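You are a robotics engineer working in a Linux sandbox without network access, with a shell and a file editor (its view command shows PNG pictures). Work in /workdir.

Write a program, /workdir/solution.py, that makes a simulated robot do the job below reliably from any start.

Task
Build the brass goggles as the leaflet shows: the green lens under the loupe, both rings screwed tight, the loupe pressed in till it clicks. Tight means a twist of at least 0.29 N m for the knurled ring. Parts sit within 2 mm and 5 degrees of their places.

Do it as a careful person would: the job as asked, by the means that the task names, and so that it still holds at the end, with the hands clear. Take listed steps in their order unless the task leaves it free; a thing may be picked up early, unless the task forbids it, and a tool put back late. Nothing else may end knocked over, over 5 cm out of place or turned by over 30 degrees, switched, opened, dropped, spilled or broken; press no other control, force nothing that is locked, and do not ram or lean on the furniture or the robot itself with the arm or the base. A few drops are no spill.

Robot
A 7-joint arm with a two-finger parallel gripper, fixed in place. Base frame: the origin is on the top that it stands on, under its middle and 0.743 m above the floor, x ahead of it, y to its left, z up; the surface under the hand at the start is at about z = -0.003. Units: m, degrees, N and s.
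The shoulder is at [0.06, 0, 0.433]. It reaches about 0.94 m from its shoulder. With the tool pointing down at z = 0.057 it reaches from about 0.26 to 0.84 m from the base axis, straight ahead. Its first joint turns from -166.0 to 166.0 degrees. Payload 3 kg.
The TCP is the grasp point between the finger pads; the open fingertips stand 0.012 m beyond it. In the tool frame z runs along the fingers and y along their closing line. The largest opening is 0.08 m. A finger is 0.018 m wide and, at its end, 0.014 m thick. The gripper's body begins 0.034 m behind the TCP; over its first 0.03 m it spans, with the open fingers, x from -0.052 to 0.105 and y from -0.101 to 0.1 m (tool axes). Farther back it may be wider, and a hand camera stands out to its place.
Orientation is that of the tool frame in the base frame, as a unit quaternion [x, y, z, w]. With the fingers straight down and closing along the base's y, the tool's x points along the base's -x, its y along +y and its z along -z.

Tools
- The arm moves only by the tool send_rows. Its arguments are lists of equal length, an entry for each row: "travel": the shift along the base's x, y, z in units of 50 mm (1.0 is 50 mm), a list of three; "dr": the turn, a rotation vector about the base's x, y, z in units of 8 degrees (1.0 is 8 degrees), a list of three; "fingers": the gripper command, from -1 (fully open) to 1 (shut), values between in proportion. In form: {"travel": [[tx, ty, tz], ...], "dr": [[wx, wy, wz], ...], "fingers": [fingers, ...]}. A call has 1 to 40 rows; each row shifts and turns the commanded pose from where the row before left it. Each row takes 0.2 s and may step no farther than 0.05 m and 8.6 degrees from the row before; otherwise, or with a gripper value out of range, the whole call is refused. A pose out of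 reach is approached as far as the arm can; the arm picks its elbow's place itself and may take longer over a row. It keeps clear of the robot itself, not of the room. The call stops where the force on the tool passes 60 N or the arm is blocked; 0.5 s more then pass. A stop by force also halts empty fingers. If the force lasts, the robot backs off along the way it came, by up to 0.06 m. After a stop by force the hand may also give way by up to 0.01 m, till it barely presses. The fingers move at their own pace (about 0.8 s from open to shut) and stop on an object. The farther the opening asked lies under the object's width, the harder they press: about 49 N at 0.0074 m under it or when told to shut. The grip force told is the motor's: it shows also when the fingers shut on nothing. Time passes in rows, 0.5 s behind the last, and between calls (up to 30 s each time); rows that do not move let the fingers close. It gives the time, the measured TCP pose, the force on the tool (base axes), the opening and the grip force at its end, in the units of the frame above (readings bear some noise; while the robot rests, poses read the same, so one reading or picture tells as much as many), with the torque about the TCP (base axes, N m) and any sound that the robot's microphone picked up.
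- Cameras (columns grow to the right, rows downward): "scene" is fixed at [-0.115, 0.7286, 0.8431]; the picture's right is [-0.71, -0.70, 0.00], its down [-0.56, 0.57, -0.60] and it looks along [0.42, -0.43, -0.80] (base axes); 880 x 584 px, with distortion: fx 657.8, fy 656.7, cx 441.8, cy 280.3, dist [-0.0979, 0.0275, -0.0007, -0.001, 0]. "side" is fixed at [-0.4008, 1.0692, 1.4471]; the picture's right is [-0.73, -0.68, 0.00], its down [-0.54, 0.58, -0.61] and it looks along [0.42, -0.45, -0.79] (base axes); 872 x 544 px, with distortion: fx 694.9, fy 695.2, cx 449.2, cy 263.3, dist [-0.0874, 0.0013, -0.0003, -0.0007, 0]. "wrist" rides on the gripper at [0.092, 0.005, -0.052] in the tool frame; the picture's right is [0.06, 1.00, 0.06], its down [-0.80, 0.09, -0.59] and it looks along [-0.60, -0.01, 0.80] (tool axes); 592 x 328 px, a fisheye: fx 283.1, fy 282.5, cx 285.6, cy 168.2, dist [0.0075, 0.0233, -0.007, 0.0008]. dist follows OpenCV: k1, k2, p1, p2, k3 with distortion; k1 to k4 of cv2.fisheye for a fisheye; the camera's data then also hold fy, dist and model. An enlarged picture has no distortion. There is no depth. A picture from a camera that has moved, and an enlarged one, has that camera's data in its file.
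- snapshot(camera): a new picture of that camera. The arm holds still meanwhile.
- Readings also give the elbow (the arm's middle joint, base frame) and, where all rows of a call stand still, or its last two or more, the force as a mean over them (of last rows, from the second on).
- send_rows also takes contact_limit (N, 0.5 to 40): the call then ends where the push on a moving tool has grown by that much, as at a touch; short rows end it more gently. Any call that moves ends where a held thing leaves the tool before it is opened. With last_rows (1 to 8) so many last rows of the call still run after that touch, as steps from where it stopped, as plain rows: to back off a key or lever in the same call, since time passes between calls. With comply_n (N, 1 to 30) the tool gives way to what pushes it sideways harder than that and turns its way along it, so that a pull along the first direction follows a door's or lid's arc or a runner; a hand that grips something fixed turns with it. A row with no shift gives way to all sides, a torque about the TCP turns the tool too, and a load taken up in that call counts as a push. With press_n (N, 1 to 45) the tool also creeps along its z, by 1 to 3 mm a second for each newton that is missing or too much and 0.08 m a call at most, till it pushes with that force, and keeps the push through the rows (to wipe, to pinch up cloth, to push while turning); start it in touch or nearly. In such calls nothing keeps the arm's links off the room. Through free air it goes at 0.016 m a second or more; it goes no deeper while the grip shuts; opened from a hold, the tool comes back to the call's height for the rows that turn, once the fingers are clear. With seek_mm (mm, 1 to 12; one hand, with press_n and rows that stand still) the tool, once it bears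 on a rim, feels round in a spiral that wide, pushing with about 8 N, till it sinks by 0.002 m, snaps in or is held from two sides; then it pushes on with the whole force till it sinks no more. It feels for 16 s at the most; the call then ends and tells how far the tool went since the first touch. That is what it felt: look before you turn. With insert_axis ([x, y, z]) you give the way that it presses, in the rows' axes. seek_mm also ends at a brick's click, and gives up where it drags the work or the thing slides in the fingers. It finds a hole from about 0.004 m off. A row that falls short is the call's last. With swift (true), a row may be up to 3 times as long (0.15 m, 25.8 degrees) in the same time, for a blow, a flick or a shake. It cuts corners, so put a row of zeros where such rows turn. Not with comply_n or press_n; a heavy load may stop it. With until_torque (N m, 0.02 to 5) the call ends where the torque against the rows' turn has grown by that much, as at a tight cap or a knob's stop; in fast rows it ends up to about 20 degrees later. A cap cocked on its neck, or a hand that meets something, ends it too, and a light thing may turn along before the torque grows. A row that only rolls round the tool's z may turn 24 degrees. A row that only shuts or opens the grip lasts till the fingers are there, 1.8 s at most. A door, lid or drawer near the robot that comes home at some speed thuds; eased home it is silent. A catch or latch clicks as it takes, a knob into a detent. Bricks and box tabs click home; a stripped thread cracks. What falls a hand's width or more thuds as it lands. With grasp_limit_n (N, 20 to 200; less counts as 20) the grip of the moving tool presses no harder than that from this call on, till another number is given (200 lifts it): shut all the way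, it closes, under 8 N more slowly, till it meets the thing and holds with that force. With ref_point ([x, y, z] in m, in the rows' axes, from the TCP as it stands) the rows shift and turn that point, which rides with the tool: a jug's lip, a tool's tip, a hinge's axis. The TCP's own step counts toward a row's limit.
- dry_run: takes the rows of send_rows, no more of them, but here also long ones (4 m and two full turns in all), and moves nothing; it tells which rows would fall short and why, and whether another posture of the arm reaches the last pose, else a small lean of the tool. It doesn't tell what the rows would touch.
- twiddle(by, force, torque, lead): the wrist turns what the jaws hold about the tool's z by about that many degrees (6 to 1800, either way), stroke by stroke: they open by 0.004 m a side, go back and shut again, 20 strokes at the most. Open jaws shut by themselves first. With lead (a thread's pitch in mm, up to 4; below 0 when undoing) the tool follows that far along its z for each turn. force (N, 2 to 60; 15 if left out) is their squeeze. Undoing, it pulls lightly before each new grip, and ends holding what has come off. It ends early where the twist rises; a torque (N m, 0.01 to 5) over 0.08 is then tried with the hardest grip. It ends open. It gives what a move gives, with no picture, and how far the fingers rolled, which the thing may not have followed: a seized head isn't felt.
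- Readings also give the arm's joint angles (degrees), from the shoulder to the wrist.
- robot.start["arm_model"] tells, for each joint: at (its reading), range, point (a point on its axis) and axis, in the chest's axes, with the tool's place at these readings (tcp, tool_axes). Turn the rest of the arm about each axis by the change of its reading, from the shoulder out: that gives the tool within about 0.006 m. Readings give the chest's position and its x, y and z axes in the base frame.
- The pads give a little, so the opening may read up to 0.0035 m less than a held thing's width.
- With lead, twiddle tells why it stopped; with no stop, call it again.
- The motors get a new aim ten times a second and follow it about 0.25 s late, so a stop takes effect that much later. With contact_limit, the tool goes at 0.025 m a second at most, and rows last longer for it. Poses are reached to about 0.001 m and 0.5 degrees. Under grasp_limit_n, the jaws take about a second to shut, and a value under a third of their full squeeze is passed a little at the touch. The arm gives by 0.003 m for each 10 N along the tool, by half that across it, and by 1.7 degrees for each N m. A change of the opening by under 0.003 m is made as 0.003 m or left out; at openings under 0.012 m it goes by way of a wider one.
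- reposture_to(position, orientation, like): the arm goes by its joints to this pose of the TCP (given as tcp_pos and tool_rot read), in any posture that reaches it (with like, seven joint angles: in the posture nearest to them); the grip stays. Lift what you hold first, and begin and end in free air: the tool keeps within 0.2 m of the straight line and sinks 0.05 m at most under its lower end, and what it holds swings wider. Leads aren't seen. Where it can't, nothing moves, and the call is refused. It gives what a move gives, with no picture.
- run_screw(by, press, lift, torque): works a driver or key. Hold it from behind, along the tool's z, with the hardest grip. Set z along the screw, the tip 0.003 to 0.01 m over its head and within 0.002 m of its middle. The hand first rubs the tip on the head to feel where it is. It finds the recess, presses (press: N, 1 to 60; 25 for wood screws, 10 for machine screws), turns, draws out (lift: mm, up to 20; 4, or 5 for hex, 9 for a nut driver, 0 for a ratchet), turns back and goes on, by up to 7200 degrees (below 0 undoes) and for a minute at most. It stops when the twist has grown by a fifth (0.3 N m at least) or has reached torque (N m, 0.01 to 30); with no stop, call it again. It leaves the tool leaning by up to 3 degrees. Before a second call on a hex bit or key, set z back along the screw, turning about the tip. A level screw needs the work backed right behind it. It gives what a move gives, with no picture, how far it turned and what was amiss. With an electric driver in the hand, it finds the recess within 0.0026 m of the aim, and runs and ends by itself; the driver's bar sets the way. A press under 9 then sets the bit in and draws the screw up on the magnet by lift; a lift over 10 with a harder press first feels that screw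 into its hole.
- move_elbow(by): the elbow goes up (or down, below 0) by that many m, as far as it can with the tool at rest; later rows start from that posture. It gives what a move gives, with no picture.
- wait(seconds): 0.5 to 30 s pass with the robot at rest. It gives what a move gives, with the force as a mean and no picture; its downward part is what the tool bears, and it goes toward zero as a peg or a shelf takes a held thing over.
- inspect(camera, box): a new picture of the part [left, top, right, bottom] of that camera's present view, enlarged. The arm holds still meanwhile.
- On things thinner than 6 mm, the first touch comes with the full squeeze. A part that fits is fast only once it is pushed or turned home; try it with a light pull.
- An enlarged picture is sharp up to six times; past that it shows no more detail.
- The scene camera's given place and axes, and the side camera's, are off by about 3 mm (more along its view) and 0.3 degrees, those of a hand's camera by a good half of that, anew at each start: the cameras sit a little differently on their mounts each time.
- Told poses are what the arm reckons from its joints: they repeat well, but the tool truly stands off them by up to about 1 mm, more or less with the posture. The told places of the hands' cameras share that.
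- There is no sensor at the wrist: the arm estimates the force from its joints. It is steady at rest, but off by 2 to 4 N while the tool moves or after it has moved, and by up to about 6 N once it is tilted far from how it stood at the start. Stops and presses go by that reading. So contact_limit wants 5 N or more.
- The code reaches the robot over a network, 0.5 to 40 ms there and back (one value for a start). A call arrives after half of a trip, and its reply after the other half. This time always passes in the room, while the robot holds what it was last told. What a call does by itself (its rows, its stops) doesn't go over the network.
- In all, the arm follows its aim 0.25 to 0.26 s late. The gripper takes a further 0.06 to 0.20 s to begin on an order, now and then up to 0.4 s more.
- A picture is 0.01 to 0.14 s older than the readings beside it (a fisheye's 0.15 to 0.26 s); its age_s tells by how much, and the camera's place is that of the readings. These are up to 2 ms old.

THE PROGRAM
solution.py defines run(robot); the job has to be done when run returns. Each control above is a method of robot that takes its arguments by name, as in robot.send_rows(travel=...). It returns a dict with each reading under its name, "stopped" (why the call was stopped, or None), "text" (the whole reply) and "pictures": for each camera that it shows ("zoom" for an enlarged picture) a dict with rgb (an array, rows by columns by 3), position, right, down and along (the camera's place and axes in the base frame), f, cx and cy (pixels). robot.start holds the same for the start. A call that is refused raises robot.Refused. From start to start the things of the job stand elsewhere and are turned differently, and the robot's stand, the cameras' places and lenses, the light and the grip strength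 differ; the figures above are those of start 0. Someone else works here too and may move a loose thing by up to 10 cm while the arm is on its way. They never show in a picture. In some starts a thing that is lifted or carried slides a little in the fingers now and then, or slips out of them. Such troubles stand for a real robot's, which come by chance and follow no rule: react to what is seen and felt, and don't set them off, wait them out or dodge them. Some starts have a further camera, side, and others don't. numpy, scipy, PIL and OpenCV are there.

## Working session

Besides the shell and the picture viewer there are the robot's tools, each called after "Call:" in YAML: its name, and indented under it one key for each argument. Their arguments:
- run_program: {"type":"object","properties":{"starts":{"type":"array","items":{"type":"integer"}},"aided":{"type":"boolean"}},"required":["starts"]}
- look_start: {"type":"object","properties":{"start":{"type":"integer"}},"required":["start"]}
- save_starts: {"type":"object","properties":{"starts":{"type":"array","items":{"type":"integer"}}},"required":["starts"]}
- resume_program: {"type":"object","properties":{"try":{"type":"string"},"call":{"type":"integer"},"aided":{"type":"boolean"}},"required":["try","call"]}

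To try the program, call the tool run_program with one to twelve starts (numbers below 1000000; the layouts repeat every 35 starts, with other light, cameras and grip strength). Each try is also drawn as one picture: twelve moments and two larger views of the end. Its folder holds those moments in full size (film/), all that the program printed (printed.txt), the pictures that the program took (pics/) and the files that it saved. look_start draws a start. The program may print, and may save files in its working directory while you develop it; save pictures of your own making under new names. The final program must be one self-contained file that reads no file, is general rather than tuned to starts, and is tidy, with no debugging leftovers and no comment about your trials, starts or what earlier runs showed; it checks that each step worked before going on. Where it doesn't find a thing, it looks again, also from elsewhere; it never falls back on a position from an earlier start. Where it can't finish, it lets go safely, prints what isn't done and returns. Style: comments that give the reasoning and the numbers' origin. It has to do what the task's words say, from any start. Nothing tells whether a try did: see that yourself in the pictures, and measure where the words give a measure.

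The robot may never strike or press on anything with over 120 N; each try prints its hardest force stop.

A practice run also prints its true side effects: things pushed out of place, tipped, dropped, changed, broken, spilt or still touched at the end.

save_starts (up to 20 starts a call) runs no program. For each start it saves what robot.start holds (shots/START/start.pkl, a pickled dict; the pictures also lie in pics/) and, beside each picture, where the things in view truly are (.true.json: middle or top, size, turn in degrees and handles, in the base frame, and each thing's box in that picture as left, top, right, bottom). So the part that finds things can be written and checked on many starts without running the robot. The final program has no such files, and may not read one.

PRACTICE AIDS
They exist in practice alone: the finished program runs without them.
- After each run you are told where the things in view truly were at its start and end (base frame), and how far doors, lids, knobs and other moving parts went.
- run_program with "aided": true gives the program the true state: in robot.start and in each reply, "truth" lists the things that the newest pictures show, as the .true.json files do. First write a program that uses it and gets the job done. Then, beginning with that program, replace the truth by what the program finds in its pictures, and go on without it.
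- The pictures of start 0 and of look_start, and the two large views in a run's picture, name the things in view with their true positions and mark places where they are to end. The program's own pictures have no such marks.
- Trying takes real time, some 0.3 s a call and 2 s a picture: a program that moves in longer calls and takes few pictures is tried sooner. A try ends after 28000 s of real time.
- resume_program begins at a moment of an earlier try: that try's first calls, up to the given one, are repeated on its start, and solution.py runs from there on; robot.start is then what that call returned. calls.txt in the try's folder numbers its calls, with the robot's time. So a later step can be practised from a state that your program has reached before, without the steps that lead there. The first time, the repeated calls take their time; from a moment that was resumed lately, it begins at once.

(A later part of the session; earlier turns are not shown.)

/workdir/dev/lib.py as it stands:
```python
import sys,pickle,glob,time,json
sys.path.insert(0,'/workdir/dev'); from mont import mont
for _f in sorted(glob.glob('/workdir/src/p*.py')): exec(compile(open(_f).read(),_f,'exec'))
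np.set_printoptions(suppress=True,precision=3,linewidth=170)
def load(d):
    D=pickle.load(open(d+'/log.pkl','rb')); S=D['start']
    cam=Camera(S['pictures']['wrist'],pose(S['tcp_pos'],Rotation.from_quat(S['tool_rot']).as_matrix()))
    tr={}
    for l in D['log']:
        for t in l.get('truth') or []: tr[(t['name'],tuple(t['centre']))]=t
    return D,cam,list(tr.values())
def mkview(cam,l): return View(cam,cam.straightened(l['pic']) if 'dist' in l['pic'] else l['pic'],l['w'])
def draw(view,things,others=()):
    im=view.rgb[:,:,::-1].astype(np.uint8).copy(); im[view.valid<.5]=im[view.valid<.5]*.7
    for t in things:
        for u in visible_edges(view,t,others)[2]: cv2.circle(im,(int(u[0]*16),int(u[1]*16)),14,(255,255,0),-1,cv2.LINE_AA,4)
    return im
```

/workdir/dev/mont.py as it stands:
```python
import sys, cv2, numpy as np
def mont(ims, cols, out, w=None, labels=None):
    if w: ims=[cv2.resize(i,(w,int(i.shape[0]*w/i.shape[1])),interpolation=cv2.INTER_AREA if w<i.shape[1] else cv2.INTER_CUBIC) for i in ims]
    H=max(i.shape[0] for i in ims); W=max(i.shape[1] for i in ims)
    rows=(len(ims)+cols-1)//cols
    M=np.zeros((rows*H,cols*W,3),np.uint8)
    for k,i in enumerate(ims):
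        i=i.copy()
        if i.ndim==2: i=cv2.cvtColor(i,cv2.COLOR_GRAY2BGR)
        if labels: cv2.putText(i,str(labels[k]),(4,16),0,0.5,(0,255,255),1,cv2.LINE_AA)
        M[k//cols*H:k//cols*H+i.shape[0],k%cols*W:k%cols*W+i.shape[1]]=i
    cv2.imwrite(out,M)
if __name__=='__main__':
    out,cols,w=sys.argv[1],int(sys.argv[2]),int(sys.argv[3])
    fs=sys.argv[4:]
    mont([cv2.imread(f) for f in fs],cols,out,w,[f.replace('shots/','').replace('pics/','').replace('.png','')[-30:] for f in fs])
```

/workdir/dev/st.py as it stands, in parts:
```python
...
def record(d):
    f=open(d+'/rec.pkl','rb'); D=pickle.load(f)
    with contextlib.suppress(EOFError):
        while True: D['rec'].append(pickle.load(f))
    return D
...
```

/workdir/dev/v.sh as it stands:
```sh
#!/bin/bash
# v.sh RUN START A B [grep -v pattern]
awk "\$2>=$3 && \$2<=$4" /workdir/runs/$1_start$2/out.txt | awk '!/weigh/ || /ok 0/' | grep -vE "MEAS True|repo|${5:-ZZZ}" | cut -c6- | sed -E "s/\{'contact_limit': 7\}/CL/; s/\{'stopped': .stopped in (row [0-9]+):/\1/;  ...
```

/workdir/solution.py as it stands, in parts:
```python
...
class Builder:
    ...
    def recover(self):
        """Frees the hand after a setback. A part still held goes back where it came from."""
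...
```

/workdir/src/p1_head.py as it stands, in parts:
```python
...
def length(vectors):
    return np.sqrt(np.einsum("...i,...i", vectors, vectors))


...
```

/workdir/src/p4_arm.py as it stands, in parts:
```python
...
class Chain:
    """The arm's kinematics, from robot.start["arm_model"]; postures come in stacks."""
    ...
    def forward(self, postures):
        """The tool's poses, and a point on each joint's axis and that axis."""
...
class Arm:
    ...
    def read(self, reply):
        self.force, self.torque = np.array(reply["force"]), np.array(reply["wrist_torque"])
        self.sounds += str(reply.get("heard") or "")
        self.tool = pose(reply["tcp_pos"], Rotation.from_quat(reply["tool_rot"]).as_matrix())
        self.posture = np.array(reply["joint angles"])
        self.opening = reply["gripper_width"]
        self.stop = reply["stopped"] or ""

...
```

```bash
cd /workdir && cat dev/st.py dev/w.py dev/w2.py; python3 - <<'E'
import pickle
f=open('/workdir/runs/017_start108/rec.pkl','rb'); pickle.load(f); n=0
while True:
    try: a,k,r=pickle.load(f)
    except EOFError: break
    if isinstance(r,str): print('ref',n,r[:150]); continue
    n+=1
    if r.get('heard'): print(n,a,r['heard'])
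E
awk '$2>=112 && $2<=117' runs/017_start108/out.txt | cut -c1-170; python3 dev/w.py runs/017_start108 sb115.pkl
```

```text
exec(open('/workdir/dev/lib.py').read())
ALL={s.name:s for s in (FRAME,JIG,STAND,LOUPE,RING,GUARD,RED_LENS,GREEN_LENS)}
def record(d):
    f=open(d+'/rec.pkl','rb'); D=pickle.load(f)
    with contextlib.suppress(EOFError):
        while True: D['rec'].append(pickle.load(f))
    return D
def decoded(r):
    r=dict(r)
    if r.get('pictures'): r['pictures']={k:dict(p,rgb=cv2.imdecode(p['rgb'],1) if p['rgb'].ndim<3 else p['rgb']) for k,p in r['pictures'].items()}
    return r
class Refused(Exception): pass
class Done(BaseException): pass
class Replay:
    Refused=Refused
    def __init__(s,d,stop=10**9): D=record(d); s.start=D['start']; s.rec=D['rec']; s.i=0; s.stop=stop
    def __getattr__(s,name):
        def f(**k):
            if s.i>=min(s.stop,len(s.rec)): raise Done('end')
            n,a,r=s.rec[s.i]
            if n!=name:
                if name=='reposture_to': return decoded(s.rec[s.i-1][2])
                while s.rec[s.i][0]=='reposture_to': s.i+=1
                n,a,r=s.rec[s.i]
                if n!=name: raise Done(f'diverged at {s.i} {n} {name}')
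            s.i+=1
            if isinstance(r,str): raise Refused(r)
            return decoded(r)
        return f
def restore(d,f):
    B=Builder(Replay(d)); S=pickle.load(open(d+'/'+f,'rb')); T=lambda t:t and Thing(ALL[t[0]],t[1],t[2])
    B.things.update({k:T(t) for k,t in S['things'].items()}); B.pilot.held=T(S['held']); B.arm.posture=S['posture']; B.arm.opening=S['opening']
    B.scout.camera.error=S['err']; B.pilot.room=Room(*pickle.load(open(d+'/room.pkl','rb')))
    B.scout.bench=Delaunay(np.vstack([B.pilot.hub,*map(Thing.points,B.scout.others())])[:,:2])
    return B,S
def views_at(B,first,last):
    rec=[r for r in B.arm.robot.rec if not isinstance(r[2],str)]; V=[]; c=B.scout.camera
    for n,a,r in rec[first-1:last]:
        if n=='inspect': V.append(View(c,decoded(r)['pictures']['zoom'],r.get('gripper_width',w)))
        elif n=='snapshot': V.append(View(c,c.straightened(decoded(r)['pictures']['wrist']),r.get('gripper_width',w)))
        else: w=r['gripper_width']
    return V
# why no room: w.py RUNDIR sbN.pkl
exec(open('/workdir/dev/st.py').read())
B,S=restore(sys.argv[1],sys.argv[2]); P=B.pilot
goals,costs,backs,op=S['weigh']
c,q=P.weigh(goals,costs,backs,op)
ways=[pose(s*backs)@goals for s in (0,.15,.4,.7,1)]
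hg=np.min([P.tool_gap(g,P.hand) for g in ways],0)/MM; fg=np.min([P.tool_gap(g,np.vstack([finger_balls(o) for o in op])) for g in ways],0)/MM
best=np.full(len(goals),-99.);ag=best.copy(); outward = bearing(goals[:, :3, 3] - P.hub)
for twist,roll in itertools.product((-80,0,80),(-135,45)):
    qq,ok=P.chain.solve(np.outer(outward, np.eye(7)[0]) + (0, 20, 0, 130, twist, 40, roll),goals,35,True)
    m=np.where(ok,P.chain.margin(qq),-99); ag=np.where(m>best,P.arm_gap(qq)/MM,ag); best=np.maximum(best,m)
print(len(goals),'posture',B.arm.posture)
for i in np.lexsort((-np.minimum(hg,fg*3),c))[:6]:
    print(i,(goals[i,:3,3]/MM).round(),'z',goals[i,:3,2].round(2),'cost %.1f hand %.1f fing %.1f margin %.0f arm %.0f'%(c[i],hg[i],fg[i],best[i],ag[i]),q[i].round(),np.isfinite(c[i]) and P.route(q[i]) is not None)
exec(open('/workdir/dev/w.py').read())
posture=q[c.argmin()]; self=P
ends = np.array([self.arm.posture, posture])
tools, end_gaps = self.chain.forward(ends)[0], self.travel_gap(ends); print(end_gaps,P.arm_gap(ends))
for height, inward in ((0, 0), (0.11, 0), (0.16, 0), (0.24, 0), (0.24, 1), (0.4, 1)):
    spokes = (tools[:, :3, 3] - self.hub) * (1, 1, 0)
    shifts = (np.outer((height - tools[:, 2, 3]).clip(0), Z) + inward * (0.38 * unit(spokes) - spokes))
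    vias, reached = self.chain.solve(ends, pose(shifts) @ tools, 25)
    stops = [ends[0], *vias[reached & (length(shifts) > 5 * MM)], ends[1]]
    path = np.vstack([np.linspace(first, last, int(np.abs(last - first).max() / 1.5) + 5) for first, last in zip(stops, stops[1:])])
    away = length(path[:, None] - ends)
    wanted = np.minimum(12 * MM, (end_gaps - MM + away * MM / 2).min(1))
    g=self.travel_gap(path); i=(g-wanted).argmin()
    print(height,inward,reached,i,len(path),'gap %.0f wanted %.0f arm %.0f'%(g[i]/MM,wanted[i]/MM,P.arm_gap(path)[i]/MM),path[i].round())
ref 115 it found no way there; nothing moved
ref 115 it found no way there; nothing moved
ref 115 it found no way there; nothing moved
ref 115 it found no way there; nothing moved
ref 115 it found no way there; nothing moved
ref 115 it found no way there; nothing moved
ref 115 it found no way there; nothing moved
ref 115 it found no way there; nothing moved
ref 116 it found no way there; nothing moved
117 send_rows thud
ref 510 it found no way there; nothing moved
557 send_rows snap
 489 112 send t212 [ 0.2  0.1 40. ] r0  p [265.1 206.5  51.2] F [1.6, -0.6, -0.8] Tz -0.04 w34.3/31 
 493 114 FIT#18 0.76 red lens [265.  207.   32.4] tilt1.3 yaw-1.3 d [0.  0.6 1.6] r [-0.7  0.6  0. ] s0.943
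 494 114 weigh 144 ok 72 best 9.4 tilt 1 q [ 72  42  -4 117  12  20  77] 1.7s
 497 115 repo t216   p [264.4 206.  109.9] F [0.6, -1.0, -0.6] Tz -0.05 w34.3/31 
 497 115 REFUSED reposture_to it found no way there; nothing moved
 498 115 REFUSED reposture_to it found no way there; nothing moved
 498 115 REFUSED reposture_to it found no way there; nothing moved
 498 115 REFUSED reposture_to it found no way there; nothing moved
 499 115 REFUSED reposture_to it found no way there; nothing moved
 499 115 REFUSED reposture_to it found no way there; nothing moved
 500 115 REFUSED reposture_to it found no way there; nothing moved
 500 115 REFUSED reposture_to it found no way there; nothing moved
 500 115 SETBACK the hand finds no room there
 502 116 REFUSED reposture_to it found no way there; nothing moved
 502 116 SETBACK the hand finds no room there
 502 117 send t219 [0. 0. 0.] r0  p [264.3 206.1 109.9] F [0.6, -1.0, -0.4] Tz -0.06 w44.5/0 {'heard': 'thud'}
144 posture [ 21.1  28.5  37.8 153.9  99.8 -17.3  84.1]
82 [285. 524.  41.] z [-0.02  0.01 -1.  ] cost 10.1 hand 40.2 fing 1.5 margin 50 arm 76 [ 72.  43.  -4. 117.  12.  20.  78.] True
86 [285. 524.  41.] z [-0.02  0.   -1.  ] cost 10.1 hand 40.7 fing 1.5 margin 52 arm 76 [ 67.  42.  -0. 118.   4.  20.  74.] True
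78 [285. 524.  41.] z [-0.02  0.01 -1.  ] cost 10.1 hand 47.4 fing 1.5 margin 49 arm 76 [ 78.  43.  -9. 117.  21.  21.  82.] True
90 [285. 524.  41.] z [-0.02  0.   -1.  ] cost 10.1 hand 40.9 fing 1.5 margin 52 arm 76 [ 63.  43.   3. 117.  -3.  21.  69.] True
74 [285. 524.  41.] z [-0.02  0.01 -1.  ] cost 10.1 hand 47.5 fing 1.5 margin 42 arm 76 [ 84.  44. -15. 117.  30.  23.  85.] True
94 [285. 524.  41.] z [-0.02 -0.   -1.  ] cost 10.1 hand 41.1 fing 1.5 margin 52 arm 76 [ 59.  43.   6. 117.  -9.  21.  63.] True
```

```bash
cd /workdir && cat > dev/rf.py <<'E'
exec(open('/workdir/dev/st.py').read())
import glob
for d in sorted(sum([glob.glob(f'/workdir/runs/{r}*') for r in sys.argv[1:]],[])):
    D=record(d); n=0; q=None; ch=Chain(D['start']); lastn=-1
    for a,k,r in D['rec']:
        if isinstance(r,str):
            if a=='reposture_to':
                t=ch.forward(np.array([q,k['like']]))[0]
                print(d[-8:],n,np.round(q).astype(int) if n!=lastn else '   ',(t[0,:3,3]*1000).astype(int) if n!=lastn else '','->',np.round(k['like']).astype(int),(t[1,:3,3]*1000).astype(int),r[:20])
                lastn=n
            continue
        n+=1; q=r.get('joint angles',q)
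E
python3 dev/rf.py 016 017 | cut -c1-170
```

```text
_start16 151 [-48  26 -32 135  27  70  -2] [ 149 -334  160] -> [ -64   24   -2  135   68   51 -152] [ 330 -372  160] it found no way ther
_start20 102 [ 39  19  -6 141 131  12  57] [452 207 160] -> [  54   13  -22  154  154   29 -163] [396 197 160] it found no way ther
_start25 232 [ -8  35   0 124  74  46  30] [580  13 110] -> [ -36   33    3  128   31   60 -165] [ 427 -153  109] it found no way ther
start108 115 [ 21  28  38 154 100 -17  84] [264 206 109] -> [ 47  33  16 137  56   3  81] [303 410  94] it found no way ther
start108 115      -> [ 48  36  16 136  58   2  75] [302 405  75] it found no way ther
start108 115      -> [ 46  36  17 136  55   2  72] [302 410  78] it found no way ther
start108 115      -> [ 49  36  14 136  61   2  83] [302 400  72] it found no way ther
start108 115      -> [ 45  36  18 136  53   2  68] [303 414  80] it found no way ther
start108 115      -> [ 54  34  10 137  64   4  86] [302 393  80] it found no way ther
start108 115      -> [ 44  36  19 135  52   2  64] [302 418  82] it found no way ther
start108 115      -> [ 47  36  16 135  56   2  56] [302 410  77] it found no way ther
start108 116 [ 21  28  38 154 100 -17  84] [264 206 109] -> [ 65  37  -5 145 123   3  67] [265 206  41] it found no way ther
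start108 510 [  90   24    0  151 -135   44   -5] [117 397 109] -> [  47   21    0  154  -91   42 -187] [333 186 109] it found no way ther
start110 620 [  16   29   24  137  -39   40 -186] [381 264 109] -> [ 41  34   6 146 -85  73   0] [389 114 110] it found no way ther
start136 218 [ 67  10 -81 157 -96 -17 -57] [433  25 232] -> [ 108   -4 -110  158  -47  -11  -58] [513  82 278] it found no way ther
```

```bash
cd /workdir
cat src/p*.py > solution.py; cat >> solution.py <<'E'

def run(robot):
    np.set_printoptions(suppress=True,precision=1,linewidth=200)
    s=robot.start
    print(s['text'][:600])
    q=np.array(s['joint angles']); p=np.array(s['tcp_pos']); o=s['tool_rot']
    def t(label,pos,like,ori=None):
        try:
            r=robot.reposture_to(position=list(map(float,pos)),orientation=ori or o,**({'like':list(map(float,like))} if like is not None else {})); print(label,'ok',r['joint angles'],r['tcp_pos']); return r
        except robot.Refused as e: print(label,e)
    t('same',p,q)
    t('up1',p+[0,0,.01],q)
    t('far',p+[0.04,.2,0],[47,33,16,137,56,3,81])
    t('farnolike',p+[0.04,.2,0],None)
    print(robot.dry_run(travel=[[0.2,1,0]]*4,dr=[[0,0,0]]*4,fingers=[1]*4)['text'][:300])
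    r=robot.send_rows(travel=[[0.1,.4,0]],dr=[[0,0,0]],fingers=[1]); print(r['joint angles'],r['stopped'])
    t('far2',p+[0.04,.2,0],[47,33,16,137,56,3,81])
E
```

```text
(no output)
```

Call:
resume_program:
  try: "017_start108"
  call: 115

```text
start 108: the program ran to its end; ended at 219 s after 7 calls; force stops 0; side effects: gg lens red is still touched; picture: runs/018_start108/film.png
truly, at the start (base frame, m): red lens middle [0.266, 0.206, -0.001], turned -68.0 degrees; lens guard middle [0.398, 0.403, -0.003], turned 167.0 degrees; green lens middle [0.24, 0.321, -0.001], turned 100.0 degrees; lens guard middle [0.363, 0.554, -0.003], turned -172.0 degrees; knurled ring middle [0.297, 0.737, 0.001], turned 68.0 degrees; knurled ring middle [0.104, 0.48, 0.001], turned -71.0 degrees; clip-on loupe middle [0.392, 0.533, 0.005], turned -146.0 degrees; goggle frame middle [0.285, 0.488, 0.015], turned -93.0 degrees
truly, at the end (base frame, m): red lens middle [0.269, 0.226, 0.108], turned -69.0 degrees; lens guard middle [0.398, 0.403, -0.003], turned 167.0 degrees; green lens middle [0.28, 0.453, 0.028], turned 138.0 degrees; lens guard middle [0.363, 0.554, -0.003], turned -172.0 degrees; knurled ring middle [0.297, 0.737, 0.001], turned 68.0 degrees; knurled ring middle [0.104, 0.48, 0.001], turned -71.0 degrees; clip-on loupe middle [0.392, 0.533, 0.005], turned -146.0 degrees; rivet box middle [0.288, -0.001, 0.017], turned 5.0 degrees; goggle frame middle [0.285, 0.488, 0.015], turned -93.0 degrees; gold filament spool middle [0.548, 0.055, 0.023], turned -104.0 degrees; leaflet middle [0.562, 0.433, 0.129], turned -92.0 degrees
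time_s: 216.4
tcp_pos: [0.2645, 0.2061, 0.1099]
tool_rot: [0.902, 0.432, -0.001, 0.001]
force: [0.6, -1.0, -0.6]
wrist_torque: [0.11, 0.08, -0.05]
gripper_width: 0.0343
finger_force: 31.5
joint angles: [21.1, 28.5, 37.8, 153.9, 99.8, -17.3, 84.1]
elbow: [0.236, 0.1222, 0.6801]
chest position: [0.0, 0.0001, 0.4329]
chest axes: [[1.0, 0.0, 0.0], [0.0, 1.0, 0.0], [0.0, 0.0, 1.0]]
same ok [21.2, 28.5, 37.8, 153.9, 99.8, -17.3, 84.1] [0.2644, 0.2063, 0.1099]
up1 ok [16.1, 28.5, 42.5, 153.0, 105.3, -19.6, 77.7] [0.2639, 0.2062, 0.1199]
far it found no way there; nothing moved
farnolike it found no way there; nothing moved
would fall short: row 4 (row 4: joint 5, 6 at its end (1 is at the shoulder); short by 0.01 m and 0.0 degrees; another posture of the arm reaches the last pose)
[14.4, 32.2, 45.0, 148.5, 108.3, -23.5, 73.6] None
far2 it found no way there; nothing moved
```

```bash
cd /workdir && cat > dev/rf2.py <<'E'
exec(open('/workdir/dev/st.py').read())
import glob
import matplotlib; matplotlib.use('Agg'); import matplotlib.pyplot as plt
E
python3 -c "import matplotlib" ; cat > dev/rf2.py <<'E'
exec(open('/workdir/dev/st.py').read())
import glob
L=[]
for d in sorted(sum([glob.glob(f'/workdir/runs/{r}*') for r in sys.argv[1:]],[])):
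    try: D=record(d)
    except Exception as e: print(d,e); continue
    q=D['start']['joint angles']; ch=Chain(D['start'])
    for a,k,r in D['rec']:
        if a=='reposture_to':
            p=ch.forward(np.linspace(q,k['like'],21))[0][:,:3,3]
            line=np.linspace(p[0],p[-1],21)
            L.append((not isinstance(r,str),q,k['like'],min(p[0,2],p[-1,2])-p[:,2].min(),length(p-line).max(),None if isinstance(r,str) else r['joint angles']))
        if not isinstance(r,str): q=r.get('joint angles',q)
pickle.dump(L,open('/workdir/my/legs.pkl','wb'))
E
python3 dev/rf2.py 015 016 017; python3 - <<'E'
import pickle,numpy as np
L=pickle.load(open('/workdir/my/legs.pkl','rb')); print(len(L))
for ok,a,b,sink,dev,got in L:
    if not ok: print('NO',np.round(a).astype(int),np.round(b).astype(int),'%.0f %.0f'%(sink*1e3,dev*1e3))
print('max sink ok',sorted([round(l[3]*1e3) for l in L if l[0]])[-5:],'dev',sorted([round(l[4]*1e3) for l in L if l[0]])[-5:])
print('q7 change ok',sorted([round(abs(l[1][6]-l[2][6])) for l in L if l[0]])[-10:])
print('miss',sorted([round(np.abs(np.subtract(l[5],l[2])).max()) for l in L if l[0]])[-20:])
n=0
for ok,a,b,sink,dev,got in L:
    if ok and min(a[5],b[5])<-12 and abs(a[4]-b[4])>25 and n<25: n+=1; print('ok',np.round(a).astype(int),np.round(b).astype(int))
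E
```

```text
3008
NO [  8  38  39 142 105  -5  25] [ 12  27  42 141  65   5 -29] 0 13
NO [  8  38  39 142 105  -5  25] [ 18  41  35 136  65  -1 -38] 1 8
NO [ 24  24 -12 154  86   9  21] [ 17  32  10 160 125 -14  37] 12 16
NO [ 20  23 -10 154  88  10  23] [ 18  31   9 160 127 -14  36] 13 16
NO [ 21  24 -11 154  88  10  23] [ 17  31   9 160 127 -14  36] 13 16
NO [-48  26 -32 135  27  70  -2] [ -64   24   -2  135   68   51 -152] 11 15
NO [ 39  19  -6 141 131  12  57] [  54   13  -22  154  154   29 -163] 2 5
NO [ -8  35   0 124  74  46  30] [ -36   33    3  128   31   60 -165] 1 15
NO [ 21  28  38 154 100 -17  84] [ 47  33  16 137  56   3  81] 1 18
NO [ 21  28  38 154 100 -17  84] [ 48  36  16 136  58   2  75] 0 16
NO [ 21  28  38 154 100 -17  84] [ 46  36  17 136  55   2  72] 0 17
NO [ 21  28  38 154 100 -17  84] [ 49  36  14 136  61   2  83] 0 14
NO [ 21  28  38 154 100 -17  84] [ 45  36  18 136  53   2  68] 0 18
NO [ 21  28  38 154 100 -17  84] [ 54  34  10 137  64   4  86] 0 14
NO [ 21  28  38 154 100 -17  84] [ 44  36  19 135  52   2  64] 0 19
NO [ 21  28  38 154 100 -17  84] [ 47  36  16 135  56   2  56] 0 17
NO [ 21  28  38 154 100 -17  84] [ 65  37  -5 145 123   3  67] 0 23
NO [  90   24    0  151 -135   44   -5] [  47   21    0  154  -91   42 -187] 0 37
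NO [  16   29   24  137  -39   40 -186] [ 41  34   6 146 -85  73   0] 22 41
NO [ 67  10 -81 157 -96 -17 -57] [ 108   -4 -110  158  -47  -11  -58] 0 24
max sink ok [21, 22, 22, 22, 56] dev [62, 64, 67, 70, 78]
q7 change ok [252, 253, 254, 258, 259, 266, 266, 274, 278, 279]
miss [9, 9, 9, 9, 9, 10, 10, 10, 10, 10, 10, 10, 12, 13, 16, 17, 18, 19, 60, 66]
ok [  32    7   30  156   97   -5 -107] [ 26   9  46 155 146 -20 -76]
ok [  4  49  36 143 141 -14  82] [  8  38  39 142 103  -5  27]
ok [ 84  44  -6 117 109 -14 -67] [ 82  39 -10 122  73   2 -68]
ok [ -8   5  13 149  91  15 -13] [-23  16  22 157 137 -15 -19]
ok [  9   5   9 160 112  -3 -89] [  8   6  29 157 156 -20 -60]
ok [ 11   6  26 157 157 -20 -61] [  9  28  11 154 124  -6  60]
ok [ -4   5  23 160 109  -1 -90] [ -6   5  45 160 153 -19 -55]
ok [ -2   5  40 160 155 -19 -58] [-32  34  36 152 116 -11 -56]
ok [-47  15   2 164 -93  -7  22] [ -11   21  -24  162 -118  -18  -13]
ok [ -12   21  -25  162 -117  -18  -14] [  24   28  -51  159 -142  -29  -49]
ok [   8   34  -36  158 -132  -21  -60] [ 13  29 -35 161 -90 -10 -51]
ok [ 24  24 -12 154  86   9  21] [ 18  26  19 158 133 -22  24]
ok [-43  34  36 158 129 -22  58] [-13  24   4 165  84   1  18]
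ok [ 20  23 -10 154  88  10  23] [ -2  33  19 157 127 -19  40]
ok [-44  34  36 158 129 -22  58] [-13  24   4 165  84   1  18]
ok [ 21  24 -11 154  88  10  23] [ -2  33  19 157 127 -19  40]
ok [ -33    0   -4  154  100   -3 -100] [ -48    6   17  146  135  -16 -110]
ok [ -54    6   23  146  135  -16 -109] [ -20    2   10  151   92   -3 -100]
ok [ -70    6    9  144  154  -25 -102] [-55  19 -10 143 108  -7 -88]
ok [  74   26    6  158   15    0 -161] [ 74  30  15 155  49 -13 -22]
ok [ -73    4   30  162 -106   -9  -78] [ -85  -13   50  160 -143  -22  -53]
ok [ 11   5   6 160 111  -2 -89] [  8   6  28 157 156 -20 -61]
ok [ 12   6  24 156 158 -20 -63] [ 30  -1  19 155 119   5 -48]
ok [ 64  14  39 149  98 -11 -96] [ 68  16  41 147 141 -25 -67]
ok [ 63  14  40 148  99 -12 -97] [ 68  16  41 147 141 -25 -67]Traceback (most recent call last):
  File "<string>", line 1, in <module>
    import matplotlib
ModuleNotFoundError: No module named 'matplotlib'
```

```bash
cd /workdir && python3 - <<'E'
import pickle,numpy as np
L=pickle.load(open('/workdir/my/legs.pkl','rb'))
for ok,a,b,sink,dev,got in L:
    if ok and np.abs(np.subtract(got,b)).max()>11: print(np.round(a).astype(int),np.round(b).astype(int),np.round(got).astype(int))
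print(pickle.load(open('/workdir/shots/0/start.pkl','rb'))['arm_model']['range'])
E
cat src/p*.py > solution.py; cat >> solution.py <<'E'

def run(robot):
    np.set_printoptions(suppress=True,precision=0,linewidth=200)
    import pickle
    st=pickle.load(open('/workdir/runs/017_start108/rec.pkl','rb'))['start']
    ch=Chain(st)
    s=robot.start
    q=np.array(s['joint angles']); e=np.array([72,42,-4,117,12,20,77.])
    for w in np.linspace(q,e,9)[1:]:
        g=ch.forward(w[None])[0][0]
        try:
            r=robot.reposture_to(position=g[:3,3].tolist(),orientation=Rotation.from_matrix(g[:3,:3]).as_quat().tolist(),like=w.tolist()); print(w,'ok',np.array(r['joint angles']),r['time_s'])
        except robot.Refused as x: print(w,x)
E
```

```text
[ -40  -12  -11  163    8   48 -162] [ -11    3   -9  145    6   42 -158] [ -23    3    3  145    5   42 -158]
[-57  -7 -10 162  22  22  93] [-22   1 -38 162  40  16  48] [-37   1 -23 162  40  16  47]
[ -82   26    0  158  -24    2 -163] [-79  29  -4 158 -31 -11 -22] [-82  28   2 160 -14 -11 -36]
[ 42  10 -30 157   5  47   3] [ 68  49 -56 158  35   2  69] [ 41  10 -30 158   7  43   4]
[ 58  33  15 132  19  59  17] [ 45  30  14 138 -24  55 -88] [ 53  27  15 140  -4  48 -27]
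[  48   29   14  152  -50    7 -115] [ 69  29  -4 157 -25 -11 -14] [ 67  29   1 158 -12 -11 -24]
[  33   32    6  141  -82   54 -187] [  21   37    8  130  -45   63 -180] [  27   34    6  135  -62   58 -184]
[ -39   20    6  161 -123    2  -17] [ -12    0  -14  160 -150  -17  -85] [ -30    0    5  159 -151  -17  -84]
[[-164.0, 164.0], [-99.0, 99.0], [-164.0, 164.0], [6.0, 174.0], [-164.0, 164.0], [-33.0, 179.0], [-209.0, 119.0]]
```

Call:
resume_program:
  try: "017_start108"
  call: 115

```text
start 108: the program ran to its end; ended at 224 s after 8 calls; force stops 0; side effects: gg lens red is still touched; picture: runs/019_start108/film.png
truly, at the start (base frame, m): red lens middle [0.266, 0.206, -0.001], turned -68.0 degrees; lens guard middle [0.398, 0.403, -0.003], turned 167.0 degrees; green lens middle [0.24, 0.321, -0.001], turned 100.0 degrees; lens guard middle [0.363, 0.554, -0.003], turned -172.0 degrees; knurled ring middle [0.297, 0.737, 0.001], turned 68.0 degrees; knurled ring middle [0.104, 0.48, 0.001], turned -71.0 degrees; clip-on loupe middle [0.392, 0.533, 0.005], turned -146.0 degrees; goggle frame middle [0.285, 0.488, 0.015], turned -93.0 degrees
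truly, at the end (base frame, m): red lens middle [0.284, 0.535, 0.068], turned 41.0 degrees; lens guard middle [0.398, 0.403, -0.003], turned 167.0 degrees; green lens middle [0.28, 0.453, 0.028], turned 138.0 degrees; lens guard middle [0.363, 0.554, -0.003], turned -172.0 degrees; knurled ring middle [0.297, 0.737, 0.001], turned 68.0 degrees; knurled ring middle [0.104, 0.48, 0.001], turned -71.0 degrees; clip-on loupe middle [0.392, 0.533, 0.005], turned -146.0 degrees; goggle frame middle [0.285, 0.488, 0.015], turned -93.0 degrees; leaflet middle [0.562, 0.433, 0.129], turned -92.0 degrees; offcut box middle [0.338, 0.96, 0.023], turned 24.0 degrees
[ 27.  30.  33. 149.  89. -13.  83.] ok [ 28.  30.  32. 149.  89. -13.  83.] 217.4
[ 34.  32.  27. 145.  78.  -8.  82.] ok [ 34.  32.  27. 145.  78.  -8.  83.] 218.4
[ 40.  34.  22. 140.  67.  -3.  81.] ok [ 41.  34.  22. 140.  68.  -3.  80.] 219.4
[ 47.  35.  17. 135.  56.   1.  81.] ok [ 47.  35.  17. 135.  58.   1.  78.] 220.4
[ 53.  37.  12. 131.  45.   6.  80.] ok [ 53.  37.  12. 131.  45.   6.  79.] 221.4
[ 59.  39.   6. 126.  34.  11.  79.] ok [ 60.  39.   6. 126.  36.  11.  77.] 222.3
[ 66.  40.   1. 122.  23.  15.  78.] ok [ 66.  40.   1. 122.  24.  15.  77.] 223.3
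[ 72.  42.  -4. 117.  12.  20.  77.] ok [ 72.  42.  -4. 117.  12.  20.  77.] 224.3
```

```bash
cd /workdir && cat dev/ed.py; dev/v.sh 017 110 170 330 "jaws|\] r-?0 " | cut -c1-130 | head -70
```

```text
def sub(f,*pairs):
    import glob
    f=glob.glob('/workdir/src/'+f+'*')[0]; s=open(f).read()
    for a,b in zip(pairs[::2],pairs[1::2]):
        assert s.count(a)==1,(f,a,s.count(a)); s=s.replace(a,b)
    open(f,'w').write(s)
def between(f,a,b,new):
    import glob
    f=glob.glob('/workdir/src/'+f+'*')[0]; s=open(f).read(); assert s.count(a)==1,a
    i=s.index(a); j=s.index(b,i+1) if b else len(s); open(f,'w').write(s[:i]+new+s[j:])
176 FIT#29 0.91 goggle frame [263.5 373.9 -7. ] tilt0.0 yaw-83.7 d [-0.2 -0.2 0.4] r [ 0. 0. -0.]
176 FIT#30 0.93 lens guard [268.2 334. 33. ] tilt0.0 yaw-23.5 d [-0.2 0.1 -0. ] r [0.1 0.1 0. ]
176 FIT#31 0.77 lens guard [268.2 334. 44. ] tilt179.9 yaw-23.5 d [-0. -0. -0.7] r [ 0. 0.1 -0. ]
176 AT first guard True [-0.2 0.3 -0.4] tilt0.0
176 STEP mount second guard 1
179 FIT#32 0.91 lens guard [383.7 479.8 -7.3] tilt0.1 yaw-4.5 d [-0.3 5.4 -3.4] r [-0.1 -0. -0. ]
179 FIT#33 0.65 lens guard [383.8 479.7 4.4] tilt179.3 yaw-4.5 d [ 0.1 -0.1 0.1] r [0.6 0.6 0. ]
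179 SETBACK the second guard has shifted
183 STEP mount second guard 1
183 STEP stand_loupe
183 weigh 15 ok 0
183 SETBACK the hand finds no room there
183 STEP lay_out loupe
186 FIT#34 0.75 loupe [346.9 550.7 0.4] tilt90.0 yaw9.0 d [-0.4 -0.3 0.3] r [-0. 0.6 0. ]
193 FIT#35 0.74 loupe [348.5 550.6 38.7] tilt90.2 yaw9.5 d [ 1.7 -0.2 -2.4] r [ 0.4 -0.6 0.6]
198 FIT#36 0.71 loupe [406.2 287.3 23. ] tilt90.0 yaw-9.7 d [-0.5 0.1 0.9] r [-0. -0.2 0.1]
212 FIT#37 0.80 loupe [406.6 288.2 -0.6] tilt90.1 yaw-10.6 d [-0.9 1. 0.2] r [ 0. -0.3 -0.9]
212 weigh 14 ok 0
212 SETBACK the hand finds no room there
212 STEP lay_out loupe
215 FIT#38 0.76 loupe [406.5 288.1 -0.6] tilt89.8 yaw-10.8 d [-0.1 -0.1 0.2] r [-0.3 -0.2 -0.2]
222 FIT#39 0.70 loupe [406.7 287.8 39.3] tilt90.1 yaw-10.3 d [ 0.6 -0.1 -0.5] r [0.7 1.6 0.4]
225 FIT#40 0.75 loupe [406.1 317. 22.4] tilt90.0 yaw-9.8 d [ 0.1 -0.1 1.1] r [0.1 0.5 0.2]
239 FIT#41 0.79 loupe [405.5 318.8 0.1] tilt90.2 yaw-10.2 d [-0.9 1. 1.1] r [-0. 0.6 -0.2]
239 weigh 15 ok 0
239 SETBACK the hand finds no room there
239 STEP lay_out loupe
245 FIT#42 0.78 loupe [405.4 318.8 0.7] tilt90.1 yaw-10.2 d [-0.1 -0. 0.7] r [-0.2 -0.4 -0. ]
252 FIT#43 0.81 loupe [406. 319.2 41.3] tilt92.1 yaw-11.3 d [ 0.3 1.1 -0.4] r [ 1.5 -2.5 -0.5]
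255 FIT#44 0.88 loupe [393.4 287.9 23.7] tilt91.1 yaw10.2 d [0.6 0.3 0.6] r [0.8 0.5 0.5]
256 [ -0.4 0.1 -19.6] r-1 CL p [431.8 249.4 20.7] F [-1.3, 1.2, 0.1] w4.4/63 
271 FIT#45 0.74 loupe [393.2 286.9 -0.7] tilt89.8 yaw10.3 d [-0.2 -0.7 -1.9] r [-0.6 0.1 0.3]
271 weigh 14 ok 0
271 SETBACK the hand finds no room there
271 STEP lay_out loupe
274 FIT#46 0.76 loupe [394.4 287.1 -2.2] tilt90.3 yaw10.2 d [ 1.2 0.1 -1.9] r [ 0.8 -1.6 -0. ]
279 SETBACK the part slipped out of the fingers
283 STEP mount second guard 1
288 FIT#47 0.94 lens guard [383.7 479.6 -7.3] tilt0.0 yaw3.5 d [-0. -0.3 -0. ] r [0.2 0. 0. ]
288 FIT#48 0.62 lens guard [383.7 479.6 4.1] tilt178.3 yaw3.5 d [ 0.2 0. -0.2] r [ 0.6 -1.6 0. ]
295 FIT#49 0.91 lens guard [383.8 479.4 32.8] tilt0.1 yaw3.6 d [0.3 0.1 0.4] r [0. 0.1 0. ]
298 FIT#50 0.95 red lens [259.1 414.1 24.8] tilt0.3 yaw-3.7 d [-0.1 -0.6 -0. ] r [0. 0. 0.]
300 FIT#51 0.89 lens guard [259. 414.4 64.1] tilt0.1 yaw-23.7 d [-0. 0. 0.5] r [0. 0. 0.]
308 FIT#52 0.90 goggle frame [262.7 373.4 -6.9] tilt0.0 yaw-85.3 d [-0.8 -0.4 0. ] r [ 0. 0. -1.7]
308 FIT#53 0.94 lens guard [259.6 414.4 32.9] tilt0.1 yaw-23.7 d [ 0.2 -0.4 -0. ] r [0.1 0. 0. ]
308 FIT#54 0.75 lens guard [259.6 414.4 44.2] tilt179.4 yaw-23.7 d [-0. -0.1 -0.4] r [-0.6 0.1 -0. ]
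308 AT second guard True [-0.7 0.2 -0.5] tilt0.1
308 STEP screw_on first ring 0
308 STEP mount first ring 0
311 FIT#55 0.90 knurled ring [309.4 199.5 -7.5] tilt0.1 yaw-3.3 d [0.3 0.8 0.2] r [ 0.1 0.1 -0. ]
311 FIT#56 0.57 knurled ring [309.6 200.2 11.4] tilt179.5 yaw-3.3 d [ 0.1 0.7 -1.3] r [-0.5 -0. 0. ]
318 FIT#57 0.84 knurled ring [309.7 199.2 32.5] tilt0.1 yaw-3.4 d [ 0.3 -0.1 0. ] r [-0.1 -0.1 -0. ]
323 FIT#58 0.98 lens guard [267.5 334.2 33. ] tilt0.0 yaw-23.5 d [-0.7 0.2 0. ] r [-0. -0. -0.]
323 FIT#59 0.76 lens guard [267.5 334. 44.5] tilt180.0 yaw-23.5 d [ 0. -0.2 -0.2] r [-0. 0. 0.]
325 FIT#60 0.87 knurled ring [268.6 333.2 67.7] tilt0.3 yaw14.7 d [-0.1 0.1 0.3] r [ 0.1 -0.1 0. ]
```

```bash
cd /workdir && python3 dev/w.py runs/017_start110 sb212.pkl; awk '$2>=212 && $2<=212' runs/017_start110/out.txt | grep weigh | cut -c1-120;  awk '$2>=455 && $2<=620' runs/017_start110/out.txt | grep -E "STEP|FIT.*loupe.*-[0-9]\.[0-9]\] tilt|weigh 1[0-9] " | cut -c1-120 | tail -32; grep -E "FIT.*stand" runs/017_start110/out.txt | cut -c1-100; python3 dev/mont.py my/m.jpg 2 600 runs/017_start110/room.png $(ls runs/017_start110/film/* | head -1)
```

```text
14 posture [  12.2   34.    24.6  137.5  -72.2   35.3 -198.1]
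4 [416. 235.   9.] z [ 0.14  0.73 -0.67] cost inf hand -8.4 fing 1.2 margin 42 arm 59 [0. 0. 0. 0. 0. 0. 0.] False
5 [417. 235.   9.] z [ 0.15  0.77 -0.62] cost inf hand -8.9 fing 1.4 margin 42 arm 64 [0. 0. 0. 0. 0. 0. 0.] False
3 [417. 237.  10.] z [ 0.13  0.68 -0.72] cost inf hand -10.3 fing 1.3 margin 41 arm 55 [0. 0. 0. 0. 0. 0. 0.] False
1 [417. 238.  10.] z [ 0.11  0.58 -0.81] cost inf hand -11.2 fing 1.3 margin 38 arm 63 [0. 0. 0. 0. 0. 0. 0.] False
6 [417. 239.   9.] z [ 0.09  0.46 -0.88] cost inf hand -11.8 fing 1.3 margin 40 arm 69 [0. 0. 0. 0. 0. 0. 0.] False
2 [417. 238.  10.] z [ 0.12  0.63 -0.77] cost inf hand -11.9 fing 1.2 margin 39 arm 51 [0. 0. 0. 0. 0. 0. 0.] False
 745 212 weigh 14 ok 2 best 8.0 tilt 38 q [  -6   33   22  134  -31   55 -174] 0.3s
 745 212 weigh 14 ok 7 best 6.1 tilt 38 q [  24   25    3  150  -96   38 -187] 0.2s
 745 212 weigh 14 ok 4 best 8.4 tilt 38 q [  25   22   -8  160  154   41 -176] 0.2s
 746 212 weigh 14 ok 8 best 7.0 tilt 38 q [ -26   29   25  148   29   34 -159] 0.2s
 746 212 weigh 14 ok 0 best inf tilt 90 q [0 0 0 0 0 0 0] 0.0s
 751 212 weigh 53 ok 24 best 11.0 tilt 8 q [ 46  32 -14 146 -30  -4  75] 0.2s
1468 497 FIT#84 0.79 loupe [379.8 218.1  -1.7] tilt89.1 yaw150.5 d [-0.1  0.3 -0.4] r [ 1.  -0.  -0.3] s1.062
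1522 521 FIT#87 0.78 loupe [370.4 226.4  -0.1] tilt89.9 yaw129.8 d [-0.2  0.4 -0.1] r [ 0.7  0.3 -0.2] s1.062
1527 521 weigh 15 ok 2 best 7.3 tilt 38 q [   0   32   16  134  -28   54 -177] 0.6s
1527 521 weigh 15 ok 8 best 5.4 tilt 38 q [  29   25   -1  150  -95   36 -187] 0.7s
1528 521 weigh 15 ok 4 best 7.4 tilt 38 q [  25   22   -8  159  154   41 -176] 0.6s
1529 521 weigh 15 ok 9 best 6.1 tilt 38 q [ -10   27   12  147   40   37 -166] 0.7s
1529 521 weigh 15 ok 0 best inf tilt 90 q [0 0 0 0 0 0 0] 0.1s
1529 521 STEP lay_out loupe
1559 533 STEP fit_loupe
1590 551 FIT#89 0.76 loupe [366.8 236.   -0.4] tilt89.2 yaw123.3 d [-0.8 -0.3  0.5] r [1.2 4.2 0.2] s1.062
1590 551 STEP stand_loupe
1592 551 weigh 18 ok 3 best 8.4 tilt 41 q [   4   33   13  132  -24   57 -179] 0.2s
1592 551 weigh 18 ok 12 best 5.4 tilt 37 q [100  54 -37 153  62  -1  58] 0.2s
1592 551 weigh 18 ok 4 best 6.9 tilt 37 q [  35   23  -16  160  154   41 -171] 0.1s
1592 551 weigh 18 ok 10 best 5.7 tilt 37 q [   0   26    3  147   46   40 -170] 0.2s
1592 551 weigh 18 ok 0 best inf tilt 91 q [0 0 0 0 0 0 0] 0.0s
1592 551 STEP lay_out loupe
1604 555 FIT#90 0.82 loupe [366.6 236.5  -2.8] tilt88.7 yaw123.4 d [-0.2  0.6 -2.1] r [2.2 0.9 0.1] s1.062
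1633 579 FIT#93 0.79 loupe [381.4 217.8  -0.9] tilt89.7 yaw150.2 d [-0.3  0.2 -0.8] r [ 0.5  0.7 -0.1] s1.062
1634 579 weigh 14 ok 2 best 9.8 tilt 42 q [  -1   35   19  131  -29   59 -176] 0.2s
1635 579 weigh 14 ok 8 best 6.7 tilt 41 q [  18   26   11  149  -96   45 -186] 0.2s
1635 579 weigh 14 ok 4 best 8.9 tilt 42 q [  19   23   -5  161  154   46 -179] 0.2s
1635 579 weigh 14 ok 8 best 7.3 tilt 42 q [ -55   42   43  148   -4   33 -135] 0.2s
1635 579 weigh 14 ok 0 best inf tilt 90 q [0 0 0 0 0 0 0] 0.0s
1635 579 STEP lay_out loupe
1675 609 FIT#97 0.81 loupe [392.2 214.3  -0.6] tilt89.7 yaw170.2 d [-0.9  0.5 -0.5] r [0.5 0.7 0.3] s1.062
1677 609 weigh 14 ok 2 best 9.2 tilt 38 q [   4   31   12  135  -25   52 -179] 0.1s
1677 609 weigh 14 ok 9 best 6.6 tilt 42 q [  34   26   -3  149  -93   39 -185] 0.2s
1677 609 weigh 14 ok 4 best 8.7 tilt 42 q [  19   23   -5  161  154   46 -179] 0.1s
1677 609 weigh 14 ok 8 best 7.6 tilt 42 q [  -1   28    3  145   44   45 -171] 0.2s
1677 609 weigh 14 ok 2 best 25.1 tilt 20 q [  21   36   18  131  -40   37 -184] 0.2s
1683 612 FIT#98 0.92 loupe [392.3 214.8  -0.8] tilt89.4 yaw170.3 d [0.1 0.5 0. ] r [ 0.2 -0.4  0. ] s1.062
 257  83 FIT#9 0.94 loupe stand [381.   94.5  -7.2] tilt0.2 yaw-83.4 d [1.4 0.4 1.7] r [0.1 0.1 0.5]
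1697 625 FIT#100 0.97 loupe stand [381.2  94.6  -7. ] tilt0.2 yaw-83.4 d [0.2 0.  0.2] r [ 0. -0.  0
```

View /workdir/my/m.jpg

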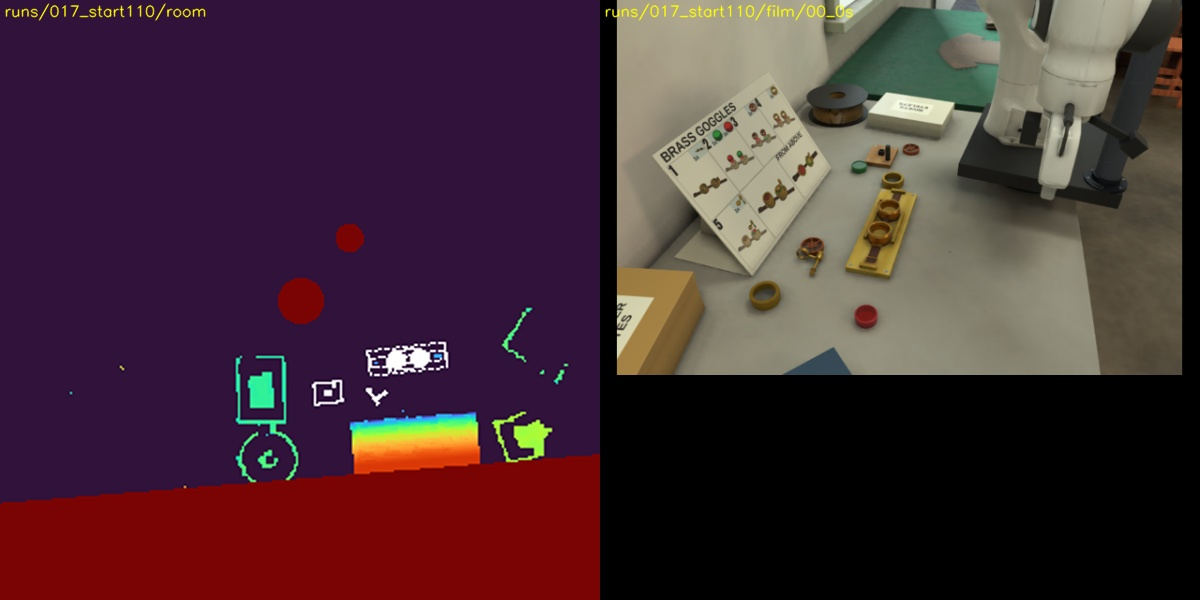

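```bash
cd /workdir && python3 dev/mont.py my/m.jpg 2 600 runs/017_start121/room.png $(ls runs/017_start121/film/* | tail -3 | head -1); ls runs/017_start121/film runs/017_start121/*.pkl; grep -E "CAL|STEP" runs/017_start121/out.txt | cut -c1-120 | head -12; cat dev/t2.py
```

```text
runs/017_start121/rec.pkl
runs/017_start121/room.pkl
runs/017_start121/sb152.pkl
runs/017_start121/sb243.pkl
runs/017_start121/sb246.pkl
runs/017_start121/sb249.pkl
runs/017_start121/sb252.pkl
runs/017_start121/st1.pkl
runs/017_start121/st111.pkl
runs/017_start121/st138.pkl
runs/017_start121/st155.pkl
runs/017_start121/st213.pkl
runs/017_start121/st243.pkl
runs/017_start121/st246.pkl
runs/017_start121/st249.pkl
runs/017_start121/st252.pkl

runs/017_start121/film:
00_0s.png
01_18s.png
02_34s.png
03_77s.png
04_95s.png
05_142s.png
06_209s.png
07_246s.png
08_290s.png
09_364s.png
10_446s.png
11_506s.png
   1   1 STEP survey
 172  84 CAL 0.65 goggle frame [275.5 -88.8   6.7] tilt0.0 yaw-93.4 s1.0552 [-1.5  2.7  1.6] [-0.2 -0.4 -0.1]
 284  84 CAL 0.83 goggle frame [277.8 -90.9  -0.3] tilt0.0 yaw-93.3 s1.0720 [-1.7  2.7  1.7] [-0.7  0.6 -0.3]
 565 111 STEP mount green lens 0
 599 138 STEP mount red lens 1
 616 155 STEP mount red lens 1
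 684 213 STEP mount first guard 0
 717 243 STEP mount second guard 1
 717 243 STEP lay_out second guard
 758 246 STEP mount second guard 1
 759 246 STEP lay_out second guard
 801 249 STEP mount second guard 1
# offline feasibility of every pick in the state after the survey
exec(open('/workdir/dev/st.py').read())
import os
for d in sys.argv[1:]:
    sts=sorted(int(os.path.basename(f)[2:-4]) for f in glob.glob(d+'/st*.pkl'))
    B,S=restore(d,'st%d.pkl'%sts[1]); P=B.pilot
    if 'loupe' not in B.things:
        for n in sts[2:]:
            t=pickle.load(open(d+'/st%d.pkl'%n,'rb'))['things'].get('loupe')
            if t: B.things['loupe']=Thing(LOUPE,t[1],t[2]); break
    B.scout.map_room(pickle.load(open(d+'/room.pkl','rb'))[2],P.room.level)
    o=[]
    def w(pinch,t,g,c):
        c=P.weigh(g,c,-.065*g[:,:3,2],(pinch.width(t)+3.5*MM,pinch.width(t)+9*MM))[0]; i=c.argmin()
        return '%d/%.0f/%.0f'%(np.isfinite(c).sum(),c[i],np.degrees(np.arcsin(g[i,2,0])))
    for k,t in B.things.items():
        if t.shape in ROUND: o.append(w(wall(t.shape),t,*round_grips(t)))
    if 'loupe' in B.things:
        t=B.things['loupe']; stand=B.things['stand']; t0=time.time()
        seats = (stand.pose @ pose((STAND_SOCKET_TOP - PEG_LENGTH) * stand.scale * Z) @ turn(np.outer((45, 135, 225, 315), Z)))
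        o+=['tilt%.0f'%t.tilt,'span',w(SPAN,t,*B.plugging_grips(SPAN,seats,45)),'faces',w(FACES,t,*turning_grips(P,t,FACES,90)),'%.0fs'%(time.time()-t0)]
    print(d[5:],*o)
```

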